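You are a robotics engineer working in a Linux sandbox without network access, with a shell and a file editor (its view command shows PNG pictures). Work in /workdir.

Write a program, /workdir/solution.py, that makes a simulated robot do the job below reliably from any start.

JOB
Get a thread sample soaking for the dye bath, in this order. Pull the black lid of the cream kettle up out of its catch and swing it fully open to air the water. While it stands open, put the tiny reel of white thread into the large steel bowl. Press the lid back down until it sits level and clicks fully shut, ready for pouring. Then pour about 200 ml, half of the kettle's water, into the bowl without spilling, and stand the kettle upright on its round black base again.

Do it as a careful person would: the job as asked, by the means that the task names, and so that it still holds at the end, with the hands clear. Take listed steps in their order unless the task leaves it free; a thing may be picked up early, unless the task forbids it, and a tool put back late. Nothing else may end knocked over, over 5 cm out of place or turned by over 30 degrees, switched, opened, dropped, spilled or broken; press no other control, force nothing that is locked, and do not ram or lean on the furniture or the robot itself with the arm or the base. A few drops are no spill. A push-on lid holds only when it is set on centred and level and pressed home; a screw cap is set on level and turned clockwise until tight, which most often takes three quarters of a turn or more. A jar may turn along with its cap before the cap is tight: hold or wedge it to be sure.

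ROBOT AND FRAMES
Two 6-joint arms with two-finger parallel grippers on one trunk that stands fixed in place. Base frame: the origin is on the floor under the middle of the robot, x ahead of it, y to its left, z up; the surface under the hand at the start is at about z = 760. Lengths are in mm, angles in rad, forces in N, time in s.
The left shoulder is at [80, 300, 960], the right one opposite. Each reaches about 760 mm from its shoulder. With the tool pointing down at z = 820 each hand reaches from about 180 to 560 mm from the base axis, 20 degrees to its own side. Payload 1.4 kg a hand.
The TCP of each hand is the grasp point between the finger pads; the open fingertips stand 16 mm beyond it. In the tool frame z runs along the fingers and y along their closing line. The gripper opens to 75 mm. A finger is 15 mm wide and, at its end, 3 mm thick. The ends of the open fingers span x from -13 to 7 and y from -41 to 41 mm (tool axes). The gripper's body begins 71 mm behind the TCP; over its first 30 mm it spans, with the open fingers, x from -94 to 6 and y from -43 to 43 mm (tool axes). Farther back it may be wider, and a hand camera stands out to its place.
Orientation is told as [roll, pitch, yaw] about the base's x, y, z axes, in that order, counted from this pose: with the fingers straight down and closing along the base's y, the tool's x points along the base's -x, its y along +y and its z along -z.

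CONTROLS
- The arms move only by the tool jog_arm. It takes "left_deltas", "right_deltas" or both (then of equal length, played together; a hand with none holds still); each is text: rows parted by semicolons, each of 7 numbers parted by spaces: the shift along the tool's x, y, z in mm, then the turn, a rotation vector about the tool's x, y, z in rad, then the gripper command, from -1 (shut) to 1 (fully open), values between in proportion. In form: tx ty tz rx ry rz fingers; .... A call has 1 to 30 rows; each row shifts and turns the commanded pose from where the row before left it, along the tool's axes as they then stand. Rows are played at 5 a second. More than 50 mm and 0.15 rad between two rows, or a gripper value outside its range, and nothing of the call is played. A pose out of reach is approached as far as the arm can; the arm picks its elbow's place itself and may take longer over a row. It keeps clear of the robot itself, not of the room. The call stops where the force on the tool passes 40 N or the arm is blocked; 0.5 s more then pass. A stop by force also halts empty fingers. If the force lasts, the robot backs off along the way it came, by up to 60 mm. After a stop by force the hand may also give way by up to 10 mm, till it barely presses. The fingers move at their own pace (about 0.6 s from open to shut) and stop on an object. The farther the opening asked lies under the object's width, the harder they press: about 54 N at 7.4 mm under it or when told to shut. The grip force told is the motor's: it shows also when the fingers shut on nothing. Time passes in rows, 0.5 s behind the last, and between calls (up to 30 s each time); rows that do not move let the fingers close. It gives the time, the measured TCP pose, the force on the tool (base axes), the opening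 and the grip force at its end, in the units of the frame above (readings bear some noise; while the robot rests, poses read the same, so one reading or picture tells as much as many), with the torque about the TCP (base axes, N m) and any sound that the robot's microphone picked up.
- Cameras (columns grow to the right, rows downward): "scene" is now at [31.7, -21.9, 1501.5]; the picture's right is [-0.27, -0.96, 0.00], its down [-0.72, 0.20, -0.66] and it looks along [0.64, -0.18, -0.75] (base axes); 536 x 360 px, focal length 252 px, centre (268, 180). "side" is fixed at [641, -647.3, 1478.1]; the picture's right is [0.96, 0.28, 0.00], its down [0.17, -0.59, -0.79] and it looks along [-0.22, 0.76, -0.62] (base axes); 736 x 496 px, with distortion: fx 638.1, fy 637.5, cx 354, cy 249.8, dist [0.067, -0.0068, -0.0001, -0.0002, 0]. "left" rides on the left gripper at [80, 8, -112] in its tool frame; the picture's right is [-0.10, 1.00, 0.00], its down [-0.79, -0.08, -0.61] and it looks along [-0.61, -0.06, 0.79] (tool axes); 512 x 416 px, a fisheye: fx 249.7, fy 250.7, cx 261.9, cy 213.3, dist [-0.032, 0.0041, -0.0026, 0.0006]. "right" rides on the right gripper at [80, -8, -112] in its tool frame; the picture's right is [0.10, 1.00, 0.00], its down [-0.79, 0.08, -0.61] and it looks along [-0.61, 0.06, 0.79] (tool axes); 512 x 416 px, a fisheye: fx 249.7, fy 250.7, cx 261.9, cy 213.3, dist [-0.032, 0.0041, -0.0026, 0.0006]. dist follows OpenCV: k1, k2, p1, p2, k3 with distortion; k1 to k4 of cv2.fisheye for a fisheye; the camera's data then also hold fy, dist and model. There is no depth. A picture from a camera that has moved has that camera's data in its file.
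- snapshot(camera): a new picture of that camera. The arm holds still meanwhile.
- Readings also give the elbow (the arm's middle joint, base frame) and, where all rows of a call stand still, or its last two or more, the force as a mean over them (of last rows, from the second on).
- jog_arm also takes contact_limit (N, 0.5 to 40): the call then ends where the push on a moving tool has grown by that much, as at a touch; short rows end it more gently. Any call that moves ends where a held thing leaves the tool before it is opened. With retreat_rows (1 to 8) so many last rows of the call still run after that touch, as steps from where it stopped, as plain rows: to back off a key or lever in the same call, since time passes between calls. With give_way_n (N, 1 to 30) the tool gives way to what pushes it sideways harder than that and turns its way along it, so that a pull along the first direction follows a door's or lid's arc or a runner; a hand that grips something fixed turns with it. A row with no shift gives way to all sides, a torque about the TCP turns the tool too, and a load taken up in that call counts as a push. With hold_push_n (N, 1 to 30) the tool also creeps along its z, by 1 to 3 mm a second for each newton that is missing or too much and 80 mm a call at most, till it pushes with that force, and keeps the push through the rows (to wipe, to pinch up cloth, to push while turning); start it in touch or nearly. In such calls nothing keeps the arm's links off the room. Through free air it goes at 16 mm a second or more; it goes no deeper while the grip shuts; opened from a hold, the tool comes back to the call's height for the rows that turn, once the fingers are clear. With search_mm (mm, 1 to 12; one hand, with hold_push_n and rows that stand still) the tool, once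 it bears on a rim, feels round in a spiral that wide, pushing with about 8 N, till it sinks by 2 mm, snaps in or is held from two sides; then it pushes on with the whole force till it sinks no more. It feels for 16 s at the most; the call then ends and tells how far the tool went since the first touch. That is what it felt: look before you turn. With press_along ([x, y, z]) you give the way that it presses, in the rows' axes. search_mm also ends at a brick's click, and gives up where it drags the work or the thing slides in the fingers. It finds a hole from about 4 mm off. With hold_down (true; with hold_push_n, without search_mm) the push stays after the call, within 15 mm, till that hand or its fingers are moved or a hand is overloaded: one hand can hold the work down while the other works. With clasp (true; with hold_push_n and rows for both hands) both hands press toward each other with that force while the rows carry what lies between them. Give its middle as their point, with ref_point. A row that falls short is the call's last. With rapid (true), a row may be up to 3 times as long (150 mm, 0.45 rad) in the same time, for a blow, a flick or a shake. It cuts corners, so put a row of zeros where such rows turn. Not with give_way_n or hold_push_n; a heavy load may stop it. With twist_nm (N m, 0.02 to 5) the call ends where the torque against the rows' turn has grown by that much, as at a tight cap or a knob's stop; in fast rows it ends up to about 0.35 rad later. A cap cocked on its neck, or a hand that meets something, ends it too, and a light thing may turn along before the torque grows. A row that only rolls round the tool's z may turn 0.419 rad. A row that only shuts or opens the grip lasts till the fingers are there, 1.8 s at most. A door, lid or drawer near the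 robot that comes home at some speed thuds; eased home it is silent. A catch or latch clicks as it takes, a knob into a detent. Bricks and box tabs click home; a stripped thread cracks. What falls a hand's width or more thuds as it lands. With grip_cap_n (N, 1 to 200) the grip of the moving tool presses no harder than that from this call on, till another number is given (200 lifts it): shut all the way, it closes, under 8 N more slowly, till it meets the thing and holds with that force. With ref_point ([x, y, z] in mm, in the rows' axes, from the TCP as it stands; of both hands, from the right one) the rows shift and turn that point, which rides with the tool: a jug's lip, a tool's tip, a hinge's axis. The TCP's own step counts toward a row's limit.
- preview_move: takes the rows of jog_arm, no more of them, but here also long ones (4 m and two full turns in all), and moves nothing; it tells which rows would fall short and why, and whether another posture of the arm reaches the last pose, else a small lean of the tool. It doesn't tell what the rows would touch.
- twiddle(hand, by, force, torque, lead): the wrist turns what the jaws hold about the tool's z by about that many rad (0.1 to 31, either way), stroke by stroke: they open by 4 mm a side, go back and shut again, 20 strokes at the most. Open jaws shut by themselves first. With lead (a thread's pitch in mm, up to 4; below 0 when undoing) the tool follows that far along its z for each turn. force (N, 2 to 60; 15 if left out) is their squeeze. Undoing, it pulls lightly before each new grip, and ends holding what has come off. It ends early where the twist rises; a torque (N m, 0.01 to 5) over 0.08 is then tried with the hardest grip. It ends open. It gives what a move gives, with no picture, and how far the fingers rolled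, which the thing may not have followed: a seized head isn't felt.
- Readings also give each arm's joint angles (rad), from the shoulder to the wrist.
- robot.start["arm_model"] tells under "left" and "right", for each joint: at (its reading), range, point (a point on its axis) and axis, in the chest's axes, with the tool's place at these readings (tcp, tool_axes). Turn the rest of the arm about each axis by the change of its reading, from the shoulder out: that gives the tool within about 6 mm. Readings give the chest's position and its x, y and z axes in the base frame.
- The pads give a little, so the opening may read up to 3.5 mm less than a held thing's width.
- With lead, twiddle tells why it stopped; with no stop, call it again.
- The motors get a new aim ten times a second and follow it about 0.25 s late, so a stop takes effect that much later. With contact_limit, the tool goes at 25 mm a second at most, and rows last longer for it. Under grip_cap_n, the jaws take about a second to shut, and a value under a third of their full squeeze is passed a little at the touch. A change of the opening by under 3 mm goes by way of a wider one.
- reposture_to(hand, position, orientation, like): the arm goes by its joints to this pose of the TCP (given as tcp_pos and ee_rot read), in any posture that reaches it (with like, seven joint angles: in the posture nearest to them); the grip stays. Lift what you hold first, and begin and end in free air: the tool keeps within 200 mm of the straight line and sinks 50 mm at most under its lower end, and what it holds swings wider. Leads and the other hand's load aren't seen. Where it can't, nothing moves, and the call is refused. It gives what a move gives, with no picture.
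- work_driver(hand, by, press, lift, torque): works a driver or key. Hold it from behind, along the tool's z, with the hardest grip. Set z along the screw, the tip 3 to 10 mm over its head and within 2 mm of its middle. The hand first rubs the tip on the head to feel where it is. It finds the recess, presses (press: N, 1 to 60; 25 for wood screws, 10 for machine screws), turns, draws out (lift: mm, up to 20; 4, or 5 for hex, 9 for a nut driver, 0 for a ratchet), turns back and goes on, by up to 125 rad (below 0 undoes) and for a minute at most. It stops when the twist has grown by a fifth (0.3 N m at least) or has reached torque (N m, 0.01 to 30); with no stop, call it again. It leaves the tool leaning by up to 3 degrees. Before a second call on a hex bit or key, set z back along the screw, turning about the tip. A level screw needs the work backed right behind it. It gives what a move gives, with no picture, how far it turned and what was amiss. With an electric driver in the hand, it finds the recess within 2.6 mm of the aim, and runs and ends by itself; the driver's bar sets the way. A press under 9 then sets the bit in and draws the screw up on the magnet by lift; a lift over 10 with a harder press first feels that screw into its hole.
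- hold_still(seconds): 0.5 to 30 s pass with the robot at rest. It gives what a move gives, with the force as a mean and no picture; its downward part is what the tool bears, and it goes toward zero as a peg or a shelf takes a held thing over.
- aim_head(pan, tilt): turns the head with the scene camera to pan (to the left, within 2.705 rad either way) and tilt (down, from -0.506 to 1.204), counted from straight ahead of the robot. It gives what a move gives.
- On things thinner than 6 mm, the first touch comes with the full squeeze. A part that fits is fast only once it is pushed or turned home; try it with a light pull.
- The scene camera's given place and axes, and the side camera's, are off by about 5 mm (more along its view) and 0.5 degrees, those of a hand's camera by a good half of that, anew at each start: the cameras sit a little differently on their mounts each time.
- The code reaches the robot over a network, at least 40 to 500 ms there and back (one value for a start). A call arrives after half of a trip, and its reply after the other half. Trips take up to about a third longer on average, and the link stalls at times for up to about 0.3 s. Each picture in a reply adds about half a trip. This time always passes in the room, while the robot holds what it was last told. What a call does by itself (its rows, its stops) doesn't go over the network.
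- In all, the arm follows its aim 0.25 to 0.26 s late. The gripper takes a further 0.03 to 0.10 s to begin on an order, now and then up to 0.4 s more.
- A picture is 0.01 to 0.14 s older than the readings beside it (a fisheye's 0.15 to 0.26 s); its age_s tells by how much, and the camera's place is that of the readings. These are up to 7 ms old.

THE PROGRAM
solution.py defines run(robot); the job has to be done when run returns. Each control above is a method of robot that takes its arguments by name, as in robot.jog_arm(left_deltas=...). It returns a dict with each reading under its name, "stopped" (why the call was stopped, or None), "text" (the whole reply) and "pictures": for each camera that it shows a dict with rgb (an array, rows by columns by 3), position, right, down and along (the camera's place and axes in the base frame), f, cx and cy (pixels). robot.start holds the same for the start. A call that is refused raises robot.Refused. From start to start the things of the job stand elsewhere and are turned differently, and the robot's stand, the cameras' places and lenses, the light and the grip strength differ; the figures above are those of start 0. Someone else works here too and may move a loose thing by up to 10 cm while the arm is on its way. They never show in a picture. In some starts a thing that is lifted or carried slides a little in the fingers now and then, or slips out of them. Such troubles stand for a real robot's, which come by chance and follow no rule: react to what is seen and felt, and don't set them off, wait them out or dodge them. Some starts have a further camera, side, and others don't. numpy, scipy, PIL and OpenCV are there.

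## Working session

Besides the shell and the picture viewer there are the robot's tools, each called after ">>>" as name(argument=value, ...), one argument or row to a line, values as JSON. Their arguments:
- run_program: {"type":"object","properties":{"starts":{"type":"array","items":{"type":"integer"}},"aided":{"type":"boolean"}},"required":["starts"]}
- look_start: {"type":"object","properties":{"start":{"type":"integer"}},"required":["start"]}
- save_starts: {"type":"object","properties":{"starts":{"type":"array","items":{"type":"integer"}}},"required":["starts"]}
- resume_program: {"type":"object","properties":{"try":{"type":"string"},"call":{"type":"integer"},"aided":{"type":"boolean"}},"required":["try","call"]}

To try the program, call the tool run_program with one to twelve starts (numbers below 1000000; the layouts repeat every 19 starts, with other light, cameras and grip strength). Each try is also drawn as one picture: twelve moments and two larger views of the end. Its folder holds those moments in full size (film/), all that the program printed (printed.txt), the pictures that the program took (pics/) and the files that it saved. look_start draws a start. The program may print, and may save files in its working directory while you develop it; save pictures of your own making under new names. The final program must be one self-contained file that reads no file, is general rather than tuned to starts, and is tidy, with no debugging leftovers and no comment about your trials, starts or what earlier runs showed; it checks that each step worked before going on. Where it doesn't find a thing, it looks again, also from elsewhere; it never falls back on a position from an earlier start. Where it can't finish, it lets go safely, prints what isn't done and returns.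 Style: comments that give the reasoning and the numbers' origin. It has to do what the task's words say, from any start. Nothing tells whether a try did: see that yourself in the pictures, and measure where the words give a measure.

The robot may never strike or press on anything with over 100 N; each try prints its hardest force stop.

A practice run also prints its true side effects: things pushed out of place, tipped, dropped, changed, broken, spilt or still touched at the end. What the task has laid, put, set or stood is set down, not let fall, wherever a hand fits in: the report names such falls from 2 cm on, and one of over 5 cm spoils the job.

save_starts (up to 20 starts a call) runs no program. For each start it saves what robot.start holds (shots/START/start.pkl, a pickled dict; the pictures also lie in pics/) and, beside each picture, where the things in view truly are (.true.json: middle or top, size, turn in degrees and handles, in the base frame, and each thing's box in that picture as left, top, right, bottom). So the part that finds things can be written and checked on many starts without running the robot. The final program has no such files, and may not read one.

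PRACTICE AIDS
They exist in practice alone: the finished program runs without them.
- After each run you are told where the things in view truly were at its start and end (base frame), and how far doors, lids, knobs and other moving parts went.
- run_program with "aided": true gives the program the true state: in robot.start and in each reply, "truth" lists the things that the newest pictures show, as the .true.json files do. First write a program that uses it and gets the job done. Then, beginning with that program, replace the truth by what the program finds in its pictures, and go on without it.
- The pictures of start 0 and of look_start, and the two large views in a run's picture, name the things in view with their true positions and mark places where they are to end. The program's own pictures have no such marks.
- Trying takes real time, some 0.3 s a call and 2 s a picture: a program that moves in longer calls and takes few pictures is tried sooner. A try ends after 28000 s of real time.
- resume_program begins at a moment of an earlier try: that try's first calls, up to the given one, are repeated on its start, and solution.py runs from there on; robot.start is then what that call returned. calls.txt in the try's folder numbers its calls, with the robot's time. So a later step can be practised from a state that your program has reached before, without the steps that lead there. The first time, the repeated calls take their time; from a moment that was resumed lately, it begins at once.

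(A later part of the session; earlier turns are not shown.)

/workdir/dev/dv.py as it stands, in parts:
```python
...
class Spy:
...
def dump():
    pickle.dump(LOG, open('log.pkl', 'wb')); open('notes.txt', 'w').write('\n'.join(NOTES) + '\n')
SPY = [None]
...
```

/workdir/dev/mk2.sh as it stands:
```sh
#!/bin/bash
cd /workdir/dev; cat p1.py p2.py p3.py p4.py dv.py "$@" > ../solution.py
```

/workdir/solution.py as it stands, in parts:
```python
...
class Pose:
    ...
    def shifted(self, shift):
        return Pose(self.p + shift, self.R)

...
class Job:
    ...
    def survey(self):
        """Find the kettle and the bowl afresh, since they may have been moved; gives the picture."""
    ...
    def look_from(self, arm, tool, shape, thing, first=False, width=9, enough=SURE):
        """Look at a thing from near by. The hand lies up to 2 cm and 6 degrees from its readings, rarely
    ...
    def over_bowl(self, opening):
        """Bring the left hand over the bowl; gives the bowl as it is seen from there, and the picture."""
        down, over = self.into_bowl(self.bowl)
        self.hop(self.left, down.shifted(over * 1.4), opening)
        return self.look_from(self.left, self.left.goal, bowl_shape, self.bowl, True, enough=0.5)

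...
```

>>> run_program(
  starts=[747573,279875,836260,787288,608048,694535,466887,665641,176572,117265,510724,142215],
)

```text
start 747573: the program ran to its end; ended at 377 s after 234 calls; force stops 0; side effects: none; picture: runs/072_start747573/film.png
truly, at the start (base frame, mm): kettle lid middle [611.0, -143.0, 975.0], turned to -0.0 degrees (shut 0.0, open 82.0); thread spool middle [412.0, 168.0, 781.0], turned -135.0 degrees; dye bowl middle [638.0, 132.0, 822.0], turned -10.0 degrees; kettle middle [610.0, -171.0, 874.0], turned -90.0 degrees; kettle switch middle [513.0, -195.0, 798.0], turned to 0.0 degrees (shut 0.0, open 14.0); kettle plug middle [590.0, -380.0, 781.0], turned -90.0 degrees; kettle base cord middle [619.0, -268.0, 769.0]; kettle base middle [610.0, -140.0, 771.0], turned -90.0 degrees; ball winder core middle [790.0, -180.0, 807.0], turned -90.0 degrees
truly, at the end (base frame, mm): kettle lid middle [615.0, -147.0, 975.0], turned to -0.0 degrees (shut 0.0, open 82.0); thread spool middle [675.0, 133.0, 778.0], turned 135.0 degrees; dye bowl middle [638.0, 132.0, 822.0], turned -10.0 degrees; kettle middle [623.0, -174.0, 874.0], turned -74.0 degrees; kettle plug middle [590.0, -380.0, 781.0], turned -90.0 degrees; kettle switch middle [536.0, -224.0, 798.0], turned to 0.0 degrees (shut 0.0, open 14.0); kettle base cord middle [619.0, -268.0, 769.0]
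truly, parts that move: kettle lid turns from 0 (shut) to 82 (open) degrees: -0 at the start, -0 to 82 on the way, -0 at the end; kettle switch turns from 0 (shut) to 14 (open) degrees: 0 at the start, 0 to 0 on the way, 0 at the end; ball winder crank turns from 0 (shut) to 360 (open) degrees: 0 at the start, 0 to 0 on the way, 0 at the end; ball winder chuck turns from 0 (shut) to 360 (open) degrees: 0 at the start, 0 to 0 on the way, 0 at the end
pour and stand the kettle back: the kettle has slid in the fingers
done

start 279875: the program ran to its end; ended at 295 s after 171 calls; force stops 0; side effects: none; picture: runs/072_start279875/film.png
truly, at the start (base frame, mm): kettle lid middle [511.0, -93.0, 975.0], turned to -0.0 degrees (shut 0.0, open 82.0); thread spool middle [373.0, 356.0, 781.0], turned 101.0 degrees; dye bowl middle [514.0, 181.0, 822.0], turned 178.0 degrees; kettle middle [510.0, -121.0, 874.0], turned -90.0 degrees; kettle plug middle [490.0, -330.0, 781.0], turned -90.0 degrees; kettle switch middle [413.0, -145.0, 798.0], turned to 0.0 degrees (shut 0.0, open 14.0); kettle base cord middle [519.0, -218.0, 769.0]; kettle base middle [510.0, -90.0, 771.0], turned -90.0 degrees; ball winder crank middle [610.0, -570.0, 823.0], turned to 0.0 degrees (shut 0.0, open 360.0); ball winder core middle [690.0, -130.0, 807.0], turned -90.0 degrees; ball winder core middle [750.0, -210.0, 807.0], turned -90.0 degrees; ball winder chuck middle [760.0, -498.0, 811.0], turned to 0.0 degrees (shut 0.0, open 360.0)
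truly, at the end (base frame, mm): kettle lid middle [510.0, -93.0, 975.0], turned to -0.0 degrees (shut 0.0, open 82.0); thread spool middle [552.0, 182.0, 778.0], turned -33.0 degrees; dye bowl middle [514.0, 181.0, 822.0], turned 178.0 degrees; kettle middle [510.0, -121.0, 874.0], turned -89.0 degrees; kettle plug middle [490.0, -330.0, 781.0], turned -90.0 degrees; ball winder crank middle [610.0, -570.0, 823.0], turned to 0.0 degrees (shut 0.0, open 360.0); kettle switch middle [414.0, -147.0, 798.0], turned to 0.0 degrees (shut 0.0, open 14.0); kettle base cord middle [519.0, -218.0, 769.0]; taut yarn hank middle [626.0, 650.0, 813.0], turned -90.0 degrees
truly, parts that move: kettle lid turns from 0 (shut) to 82 (open) degrees: -0 at the start, -0 to 81.9 on the way, -0 at the end; kettle switch turns from 0 (shut) to 14 (open) degrees: 0 at the start, 0 to 0 on the way, 0 at the end; ball winder crank turns from 0 (shut) to 360 (open) degrees: 0 at the start, 0 to 0 on the way, 0 at the end; ball winder chuck turns from 0 (shut) to 360 (open) degrees: 0 at the start, 0 to 0 on the way, 0 at the end
done

start 836260: the program ran to its end; ended at 336 s after 179 calls; force stops 0; side effects: none; picture: runs/072_start836260/film.png
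truly, at the start (base frame, mm): kettle lid middle [561.0, -143.0, 975.0], turned to -0.0 degrees (shut 0.0, open 82.0); thread spool middle [390.0, 99.0, 781.0], turned 139.0 degrees; dye bowl middle [571.0, 143.0, 822.0], turned 178.0 degrees; kettle middle [560.0, -171.0, 874.0], turned -90.0 degrees; kettle switch middle [463.0, -195.0, 798.0], turned to 0.0 degrees (shut 0.0, open 14.0); kettle plug middle [540.0, -380.0, 781.0], turned -90.0 degrees; kettle base cord middle [569.0, -268.0, 769.0]; kettle base middle [560.0, -140.0, 771.0], turned -90.0 degrees; ball winder core middle [740.0, -180.0, 807.0], turned -90.0 degrees; ball winder core middle [800.0, -260.0, 807.0], turned -90.0 degrees; taut yarn hank middle [676.0, 600.0, 813.0], turned -90.0 degrees; ball winder crank middle [660.0, -620.0, 823.0], turned to 0.0 degrees (shut 0.0, open 360.0)
truly, at the end (base frame, mm): kettle lid middle [562.0, -144.0, 975.0], turned to -0.0 degrees (shut 0.0, open 82.0); thread spool middle [602.0, 156.0, 778.0], turned -35.0 degrees; dye bowl middle [571.0, 143.0, 822.0], turned 178.0 degrees; kettle middle [562.0, -172.0, 874.0], turned -88.0 degrees; kettle plug middle [540.0, -380.0, 781.0], turned -90.0 degrees; kettle switch middle [467.0, -200.0, 798.0], turned to 0.0 degrees (shut 0.0, open 14.0); kettle base cord middle [569.0, -268.0, 769.0]; ball winder crank middle [660.0, -620.0, 823.0], turned to 0.0 degrees (shut 0.0, open 360.0); taut yarn hank middle [676.0, 600.0, 813.0], turned -90.0 degrees
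truly, parts that move: kettle lid turns from 0 (shut) to 82 (open) degrees: -0 at the start, -0 to 81.8 on the way, -0 at the end; kettle switch turns from 0 (shut) to 14 (open) degrees: 0 at the start, 0 to 0 on the way, 0 at the end; ball winder crank turns from 0 (shut) to 360 (open) degrees: 0 at the start, 0 to 0 on the way, 0 at the end; ball winder chuck turns from 0 (shut) to 360 (open) degrees: 0 at the start, 0 to 0 on the way, 0 at the end
done

start 787288: the program ran to its end; ended at 253 s after 179 calls; force stops 0; side effects: none; picture: runs/072_start787288/film.png
truly, at the start (base frame, mm): kettle lid middle [561.0, -93.0, 975.0], turned to -0.0 degrees (shut 0.0, open 82.0); thread spool middle [416.0, 174.0, 781.0], turned 157.0 degrees; dye bowl middle [593.0, 196.0, 822.0], turned 94.0 degrees; kettle middle [560.0, -121.0, 874.0], turned -90.0 degrees; kettle plug middle [540.0, -330.0, 781.0], turned -90.0 degrees; kettle switch middle [463.0, -145.0, 798.0], turned to 0.0 degrees (shut 0.0, open 14.0); kettle base cord middle [569.0, -218.0, 769.0]; kettle base middle [560.0, -90.0, 771.0], turned -90.0 degrees; ball winder crank middle [660.0, -570.0, 823.0], turned to 0.0 degrees (shut 0.0, open 360.0); ball winder core middle [740.0, -130.0, 807.0], turned -90.0 degrees; ball winder core middle [800.0, -210.0, 807.0], turned -90.0 degrees
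truly, at the end (base frame, mm): kettle lid middle [559.0, -93.0, 975.0], turned to -0.0 degrees (shut 0.0, open 82.0); thread spool middle [623.0, 213.0, 778.0], turned -27.0 degrees; dye bowl middle [593.0, 196.0, 822.0], turned 93.0 degrees; kettle middle [559.0, -121.0, 874.0], turned -89.0 degrees; kettle plug middle [540.0, -330.0, 781.0], turned -90.0 degrees; ball winder crank middle [660.0, -570.0, 823.0], turned to 0.0 degrees (shut 0.0, open 360.0); kettle switch middle [463.0, -146.0, 798.0], turned to 0.0 degrees (shut 0.0, open 14.0); kettle base cord middle [569.0, -218.0, 769.0]
truly, parts that move: kettle lid turns from 0 (shut) to 82 (open) degrees: -0 at the start, -0 to 82 on the way, -0 at the end; kettle switch turns from 0 (shut) to 14 (open) degrees: 0 at the start, 0 to 0 on the way, 0 at the end; ball winder crank turns from 0 (shut) to 360 (open) degrees: 0 at the start, 0 to 0 on the way, 0 at the end; ball winder chuck turns from 0 (shut) to 360 (open) degrees: 0 at the start, 0 to 0 on the way, 0 at the end; spool winder run key slides from 0 (shut) to 2 (open) mm: -0 at the start, -0 to -0 on the way, -0 at the end
done

start 608048: the program ran to its end; ended at 290 s after 180 calls; force stops 0; side effects: none; picture: runs/072_start608048/film.png
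truly, at the start (base frame, mm): kettle lid middle [561.0, -143.0, 975.0], turned to -0.0 degrees (shut 0.0, open 82.0); thread spool middle [387.0, 154.0, 781.0], turned -9.0 degrees; dye bowl middle [571.0, 110.0, 822.0], turned -96.0 degrees; kettle middle [560.0, -171.0, 874.0], turned -90.0 degrees; kettle switch middle [463.0, -195.0, 798.0], turned to 0.0 degrees (shut 0.0, open 14.0); kettle plug middle [540.0, -380.0, 781.0], turned -90.0 degrees; kettle base cord middle [569.0, -268.0, 769.0]; kettle base middle [560.0, -140.0, 771.0], turned -90.0 degrees; ball winder core middle [740.0, -180.0, 807.0], turned -90.0 degrees; ball winder core middle [800.0, -260.0, 807.0], turned -90.0 degrees; ball winder crank middle [660.0, -620.0, 823.0], turned to 0.0 degrees (shut 0.0, open 360.0); taut yarn hank middle [676.0, 600.0, 813.0], turned -90.0 degrees
truly, at the end (base frame, mm): kettle lid middle [564.0, -142.0, 975.0], turned to -0.0 degrees (shut 0.0, open 82.0); thread spool middle [606.0, 117.0, 778.0], turned 129.0 degrees; dye bowl middle [571.0, 110.0, 822.0], turned -96.0 degrees; kettle middle [567.0, -170.0, 874.0], turned -84.0 degrees; kettle plug middle [540.0, -380.0, 781.0], turned -90.0 degrees; kettle switch middle [473.0, -204.0, 798.0], turned to 0.0 degrees (shut 0.0, open 14.0); kettle base cord middle [569.0, -268.0, 769.0]; ball winder crank middle [660.0, -620.0, 823.0], turned to 0.0 degrees (shut 0.0, open 360.0); taut yarn hank middle [676.0, 600.0, 813.0], turned -90.0 degrees; kettle base middle [560.0, -140.0, 771.0], turned -90.0 degrees
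truly, parts that move: kettle lid turns from 0 (shut) to 82 (open) degrees: -0 at the start, -0 to 82 on the way, -0 at the end; kettle switch turns from 0 (shut) to 14 (open) degrees: 0 at the start, 0 to 0 on the way, 0 at the end; ball winder crank turns from 0 (shut) to 360 (open) degrees: 0 at the start, 0 to 0 on the way, 0 at the end; ball winder chuck turns from 0 (shut) to 360 (open) degrees: 0 at the start, 0 to 0 on the way, 0 at the end
done

start 694535: the program ran to its end; ended at 281 s after 191 calls; force stops 0; side effects: none; picture: runs/072_start694535/film.png
truly, at the start (base frame, mm): kettle lid middle [561.0, -143.0, 975.0], turned to -0.0 degrees (shut 0.0, open 82.0); thread spool middle [412.0, 257.0, 781.0], turned 84.0 degrees; dye bowl middle [580.0, 120.0, 822.0], turned -90.0 degrees; kettle middle [560.0, -171.0, 874.0], turned -90.0 degrees; kettle switch middle [463.0, -195.0, 798.0], turned to 0.0 degrees (shut 0.0, open 14.0); kettle plug middle [540.0, -380.0, 781.0], turned -90.0 degrees; kettle base cord middle [569.0, -268.0, 769.0]; kettle base middle [560.0, -140.0, 771.0], turned -90.0 degrees; ball winder core middle [740.0, -180.0, 807.0], turned -90.0 degrees; ball winder core middle [800.0, -260.0, 807.0], turned -90.0 degrees; taut yarn hank middle [676.0, 600.0, 813.0], turned -90.0 degrees; ball winder crank middle [660.0, -620.0, 823.0], turned to 0.0 degrees (shut 0.0, open 360.0)
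truly, at the end (base frame, mm): kettle lid middle [559.0, -144.0, 975.0], turned to -0.0 degrees (shut 0.0, open 82.0); thread spool middle [597.0, 119.0, 778.0], turned -35.0 degrees; dye bowl middle [580.0, 120.0, 822.0], turned -90.0 degrees; kettle middle [561.0, -172.0, 874.0], turned -87.0 degrees; kettle plug middle [540.0, -380.0, 781.0], turned -90.0 degrees; kettle switch middle [466.0, -201.0, 798.0], turned to 0.0 degrees (shut 0.0, open 14.0); kettle base cord middle [569.0, -268.0, 769.0]; ball winder crank middle [660.0, -620.0, 823.0], turned to 0.0 degrees (shut 0.0, open 360.0); taut yarn hank middle [676.0, 600.0, 813.0], turned -90.0 degrees
truly, parts that move: kettle lid turns from 0 (shut) to 82 (open) degrees: -0 at the start, -0 to 81.8 on the way, -0 at the end; kettle switch turns from 0 (shut) to 14 (open) degrees: 0 at the start, 0 to 0 on the way, 0 at the end; ball winder crank turns from 0 (shut) to 360 (open) degrees: 0 at the start, 0 to 0 on the way, 0 at the end; ball winder chuck turns from 0 (shut) to 360 (open) degrees: 0 at the start, 0 to 0 on the way, 0 at the end
put the reel into the bowl: the thing is not where it was
done

start 466887: the program ran to its end; ended at 249 s after 174 calls; force stops 0; side effects: none; picture: runs/072_start466887/film.png
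truly, at the start (base frame, mm): kettle lid middle [561.0, -143.0, 975.0], turned to -0.0 degrees (shut 0.0, open 82.0); thread spool middle [393.0, 220.0, 781.0], turned -48.0 degrees; dye bowl middle [580.0, 120.0, 822.0], turned -90.0 degrees; kettle middle [560.0, -171.0, 874.0], turned -90.0 degrees; kettle switch middle [463.0, -195.0, 798.0], turned to 0.0 degrees (shut 0.0, open 14.0); kettle plug middle [540.0, -380.0, 781.0], turned -90.0 degrees; kettle base cord middle [569.0, -268.0, 769.0]; kettle base middle [560.0, -140.0, 771.0], turned -90.0 degrees; ball winder core middle [740.0, -180.0, 807.0], turned -90.0 degrees; ball winder core middle [800.0, -260.0, 807.0], turned -90.0 degrees; ball winder crank middle [660.0, -620.0, 823.0], turned to 0.0 degrees (shut 0.0, open 360.0); taut yarn hank middle [676.0, 600.0, 813.0], turned -90.0 degrees
truly, at the end (base frame, mm): kettle lid middle [563.0, -140.0, 975.0], turned to -0.0 degrees (shut 0.0, open 82.0); thread spool middle [614.0, 115.0, 778.0], turned 129.0 degrees; dye bowl middle [580.0, 120.0, 822.0], turned -90.0 degrees; kettle middle [564.0, -168.0, 874.0], turned -88.0 degrees; kettle plug middle [540.0, -380.0, 781.0], turned -90.0 degrees; kettle switch middle [468.0, -195.0, 798.0], turned to 0.0 degrees (shut 0.0, open 14.0); kettle base cord middle [569.0, -268.0, 769.0]; ball winder crank middle [660.0, -620.0, 823.0], turned to 0.0 degrees (shut 0.0, open 360.0); taut yarn hank middle [676.0, 600.0, 813.0], turned -90.0 degrees
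truly, parts that move: kettle lid turns from 0 (shut) to 82 (open) degrees: -0 at the start, -0 to 81.8 on the way, -0 at the end; kettle switch turns from 0 (shut) to 14 (open) degrees: 0 at the start, 0 to 0 on the way, 0 at the end; ball winder crank turns from 0 (shut) to 360 (open) degrees: 0 at the start, 0 to 0 on the way, 0 at the end; ball winder chuck turns from 0 (shut) to 360 (open) degrees: 0 at the start, 0 to 0 on the way, 0 at the end
done

start 665641: the program ran to its end; ended at 272 s after 180 calls; force stops 0; side effects: none; picture: runs/072_start665641/film.png
truly, at the start (base frame, mm): kettle lid middle [611.0, -93.0, 975.0], turned to -0.0 degrees (shut 0.0, open 82.0); thread spool middle [439.0, 192.0, 781.0], turned 16.0 degrees; dye bowl middle [630.0, 170.0, 822.0], turned -90.0 degrees; kettle middle [610.0, -121.0, 874.0], turned -90.0 degrees; kettle switch middle [513.0, -145.0, 798.0], turned to 0.0 degrees (shut 0.0, open 14.0); kettle plug middle [590.0, -330.0, 781.0], turned -90.0 degrees; kettle base cord middle [619.0, -218.0, 769.0]; kettle base middle [610.0, -90.0, 771.0], turned -90.0 degrees; ball winder crank middle [710.0, -570.0, 823.0], turned to 0.0 degrees (shut 0.0, open 360.0); ball winder core middle [790.0, -130.0, 807.0], turned -90.0 degrees
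truly, at the end (base frame, mm): kettle lid middle [612.0, -94.0, 975.0], turned to -0.0 degrees (shut 0.0, open 82.0); thread spool middle [668.0, 170.0, 778.0], turned 143.0 degrees; dye bowl middle [630.0, 170.0, 822.0], turned -90.0 degrees; kettle middle [613.0, -122.0, 874.0], turned -89.0 degrees; kettle plug middle [590.0, -330.0, 781.0], turned -90.0 degrees; kettle switch middle [516.0, -148.0, 798.0], turned to 0.0 degrees (shut 0.0, open 14.0); ball winder crank middle [710.0, -570.0, 823.0], turned to 0.0 degrees (shut 0.0, open 360.0); kettle base cord middle [619.0, -218.0, 769.0]
truly, parts that move: kettle lid turns from 0 (shut) to 82 (open) degrees: -0 at the start, -0 to 82 on the way, -0 at the end; kettle switch turns from 0 (shut) to 14 (open) degrees: 0 at the start, 0 to 0 on the way, 0 at the end; ball winder crank turns from 0 (shut) to 360 (open) degrees: 0 at the start, 0 to 0 on the way, 0 at the end; ball winder chuck turns from 0 (shut) to 360 (open) degrees: 0 at the start, 0 to 0 on the way, 0 at the end; spool winder run key slides from 0 (shut) to 2 (open) mm: -0 at the start, -0 to -0 on the way, -0 at the end
done

start 176572: the program ran to its end; ended at 249 s after 174 calls; force stops 0; side effects: none; picture: runs/072_start176572/film.png
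truly, at the start (base frame, mm): kettle lid middle [511.0, -93.0, 975.0], turned to -0.0 degrees (shut 0.0, open 82.0); thread spool middle [373.0, 356.0, 781.0], turned 101.0 degrees; dye bowl middle [514.0, 181.0, 822.0], turned 178.0 degrees; kettle middle [510.0, -121.0, 874.0], turned -90.0 degrees; kettle plug middle [490.0, -330.0, 781.0], turned -90.0 degrees; kettle switch middle [413.0, -145.0, 798.0], turned to 0.0 degrees (shut 0.0, open 14.0); kettle base cord middle [519.0, -218.0, 769.0]; kettle base middle [510.0, -90.0, 771.0], turned -90.0 degrees; ball winder crank middle [610.0, -570.0, 823.0], turned to 0.0 degrees (shut 0.0, open 360.0); ball winder core middle [690.0, -130.0, 807.0], turned -90.0 degrees; ball winder core middle [750.0, -210.0, 807.0], turned -90.0 degrees; ball winder chuck middle [760.0, -498.0, 811.0], turned to 0.0 degrees (shut 0.0, open 360.0)
truly, at the end (base frame, mm): kettle lid middle [511.0, -94.0, 975.0], turned to -0.0 degrees (shut 0.0, open 82.0); thread spool middle [538.0, 163.0, 778.0], turned -42.0 degrees; dye bowl middle [514.0, 181.0, 822.0], turned 178.0 degrees; kettle middle [512.0, -122.0, 874.0], turned -88.0 degrees; kettle plug middle [490.0, -330.0, 781.0], turned -90.0 degrees; ball winder crank middle [610.0, -570.0, 823.0], turned to 0.0 degrees (shut 0.0, open 360.0); kettle switch middle [416.0, -148.0, 798.0], turned to 0.0 degrees (shut 0.0, open 14.0); kettle base cord middle [519.0, -218.0, 769.0]; taut yarn hank middle [626.0, 650.0, 813.0], turned -90.0 degrees
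truly, parts that move: kettle lid turns from 0 (shut) to 82 (open) degrees: -0 at the start, -0 to 82 on the way, -0 at the end; kettle switch turns from 0 (shut) to 14 (open) degrees: 0 at the start, 0 to 0 on the way, 0 at the end; ball winder crank turns from 0 (shut) to 360 (open) degrees: 0 at the start, 0 to 0 on the way, 0 at the end; ball winder chuck turns from 0 (shut) to 360 (open) degrees: 0 at the start, 0 to 0 on the way, 0 at the end; spool winder run key slides from 0 (shut) to 2 (open) mm: -0 at the start, -0 to -0 on the way, -0 at the end
done

start 117265: the program ran to its end; ended at 268 s after 178 calls; force stops 0; side effects: none; picture: runs/072_start117265/film.png
truly, at the start (base frame, mm): kettle lid middle [611.0, -143.0, 975.0], turned to -0.0 degrees (shut 0.0, open 82.0); thread spool middle [399.0, 265.0, 781.0], turned -158.0 degrees; dye bowl middle [640.0, 106.0, 822.0], turned 4.0 degrees; kettle middle [610.0, -171.0, 874.0], turned -90.0 degrees; kettle switch middle [513.0, -195.0, 798.0], turned to 0.0 degrees (shut 0.0, open 14.0); kettle plug middle [590.0, -380.0, 781.0], turned -90.0 degrees; kettle base cord middle [619.0, -268.0, 769.0]; kettle base middle [610.0, -140.0, 771.0], turned -90.0 degrees; ball winder core middle [790.0, -180.0, 807.0], turned -90.0 degrees; ball winder crank middle [710.0, -620.0, 823.0], turned to 0.0 degrees (shut 0.0, open 360.0)
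truly, at the end (base frame, mm): kettle lid middle [608.0, -143.0, 975.0], turned to -0.0 degrees (shut 0.0, open 82.0); thread spool middle [673.0, 104.0, 778.0], turned 111.0 degrees; dye bowl middle [640.0, 106.0, 822.0], turned 4.0 degrees; kettle middle [608.0, -171.0, 874.0], turned -90.0 degrees; kettle plug middle [590.0, -380.0, 781.0], turned -90.0 degrees; kettle switch middle [511.0, -195.0, 798.0], turned to 0.0 degrees (shut 0.0, open 14.0); kettle base cord middle [619.0, -268.0, 769.0]
truly, parts that move: kettle lid turns from 0 (shut) to 82 (open) degrees: -0 at the start, -0 to 82 on the way, -0 at the end; kettle switch turns from 0 (shut) to 14 (open) degrees: 0 at the start, 0 to 0 on the way, 0 at the end; ball winder crank turns from 0 (shut) to 360 (open) degrees: 0 at the start, 0 to 0 on the way, 0 at the end; ball winder chuck turns from 0 (shut) to 360 (open) degrees: 0 at the start, 0 to 0 on the way, 0 at the end
done

start 510724: the program ran to its end; ended at 261 s after 174 calls; force stops 0; side effects: none; picture: runs/072_start510724/film.png
truly, at the start (base frame, mm): kettle lid middle [561.0, -93.0, 975.0], turned to -0.0 degrees (shut 0.0, open 82.0); thread spool middle [416.0, 174.0, 781.0], turned 157.0 degrees; dye bowl middle [593.0, 196.0, 822.0], turned 94.0 degrees; kettle middle [560.0, -121.0, 874.0], turned -90.0 degrees; kettle plug middle [540.0, -330.0, 781.0], turned -90.0 degrees; kettle switch middle [463.0, -145.0, 798.0], turned to 0.0 degrees (shut 0.0, open 14.0); kettle base cord middle [569.0, -218.0, 769.0]; kettle base middle [560.0, -90.0, 771.0], turned -90.0 degrees; ball winder crank middle [660.0, -570.0, 823.0], turned to 0.0 degrees (shut 0.0, open 360.0); ball winder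 core middle [740.0, -130.0, 807.0], turned -90.0 degrees; ball winder core middle [800.0, -210.0, 807.0], turned -90.0 degrees
truly, at the end (base frame, mm): kettle lid middle [564.0, -95.0, 975.0], turned to -0.0 degrees (shut 0.0, open 82.0); thread spool middle [625.0, 210.0, 778.0], turned 148.0 degrees; dye bowl middle [593.0, 196.0, 822.0], turned 93.0 degrees; kettle middle [564.0, -123.0, 874.0], turned -88.0 degrees; kettle plug middle [540.0, -330.0, 781.0], turned -90.0 degrees; ball winder crank middle [660.0, -570.0, 823.0], turned to 0.0 degrees (shut 0.0, open 360.0); kettle switch middle [468.0, -150.0, 798.0], turned to 0.0 degrees (shut 0.0, open 14.0); kettle base cord middle [569.0, -218.0, 769.0]; taut yarn hank middle [676.0, 650.0, 813.0], turned -90.0 degrees
truly, parts that move: kettle lid turns from 0 (shut) to 82 (open) degrees: -0 at the start, -0 to 81.9 on the way, -0 at the end; kettle switch turns from 0 (shut) to 14 (open) degrees: 0 at the start, 0 to 0 on the way, 0 at the end; ball winder crank turns from 0 (shut) to 360 (open) degrees: 0 at the start, 0 to 0 on the way, 0 at the end; ball winder chuck turns from 0 (shut) to 360 (open) degrees: 0 at the start, 0 to 0 on the way, 0 at the end; spool winder run key slides from 0 (shut) to 2 (open) mm: -0 at the start, -0 to -0 on the way, -0 at the end
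done

start 142215: the program ran to its end; ended at 275 s after 208 calls; force stops 0; side effects: none; picture: runs/072_start142215/film.png
truly, at the start (base frame, mm): kettle lid middle [561.0, -143.0, 975.0], turned to -0.0 degrees (shut 0.0, open 82.0); thread spool middle [393.0, 220.0, 781.0], turned -48.0 degrees; dye bowl middle [580.0, 120.0, 822.0], turned -90.0 degrees; kettle middle [560.0, -171.0, 874.0], turned -90.0 degrees; kettle base top [560.0, -140.0, 777.0], turned 0.0 degrees; kettle switch middle [463.0, -195.0, 798.0], turned to 0.0 degrees (shut 0.0, open 14.0); kettle plug middle [540.0, -380.0, 781.0], turned -90.0 degrees; kettle base cord middle [569.0, -268.0, 769.0]; kettle base middle [560.0, -140.0, 771.0], turned -90.0 degrees; ball winder core middle [740.0, -180.0, 807.0], turned -90.0 degrees; ball winder core middle [800.0, -260.0, 807.0], turned -90.0 degrees; taut yarn hank middle [676.0, 600.0, 813.0], turned -90.0 degrees; ball winder crank middle [660.0, -620.0, 823.0], turned to 0.0 degrees (shut 0.0, open 360.0)
truly, at the end (base frame, mm): kettle lid middle [565.0, -142.0, 975.0], turned to -0.0 degrees (shut 0.0, open 82.0); thread spool middle [600.0, 119.0, 778.0], turned 132.0 degrees; dye bowl middle [580.0, 120.0, 822.0], turned -90.0 degrees; kettle middle [563.0, -170.0, 874.0], turned -92.0 degrees; kettle base top [560.0, -140.0, 777.0], turned 0.0 degrees; kettle plug middle [540.0, -380.0, 781.0], turned -90.0 degrees; kettle switch middle [466.0, -192.0, 798.0], turned to 0.0 degrees (shut 0.0, open 14.0); kettle base cord middle [569.0, -268.0, 769.0]; ball winder crank middle [660.0, -620.0, 823.0], turned to 0.0 degrees (shut 0.0, open 360.0); taut yarn hank middle [676.0, 600.0, 813.0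], turned -90.0 degrees
truly, parts that move: kettle lid turns from 0 (shut) to 82 (open) degrees: -0 at the start, -0 to 81.9 on the way, -0 at the end; kettle switch turns from 0 (shut) to 14 (open) degrees: 0 at the start, 0 to 0 on the way, 0 at the end; ball winder crank turns from 0 (shut) to 360 (open) degrees: 0 at the start, 0 to 0 on the way, 0 at the end; ball winder chuck turns from 0 (shut) to 360 (open) degrees: 0 at the start, 0 to 0 on the way, 0 at the end
done
```

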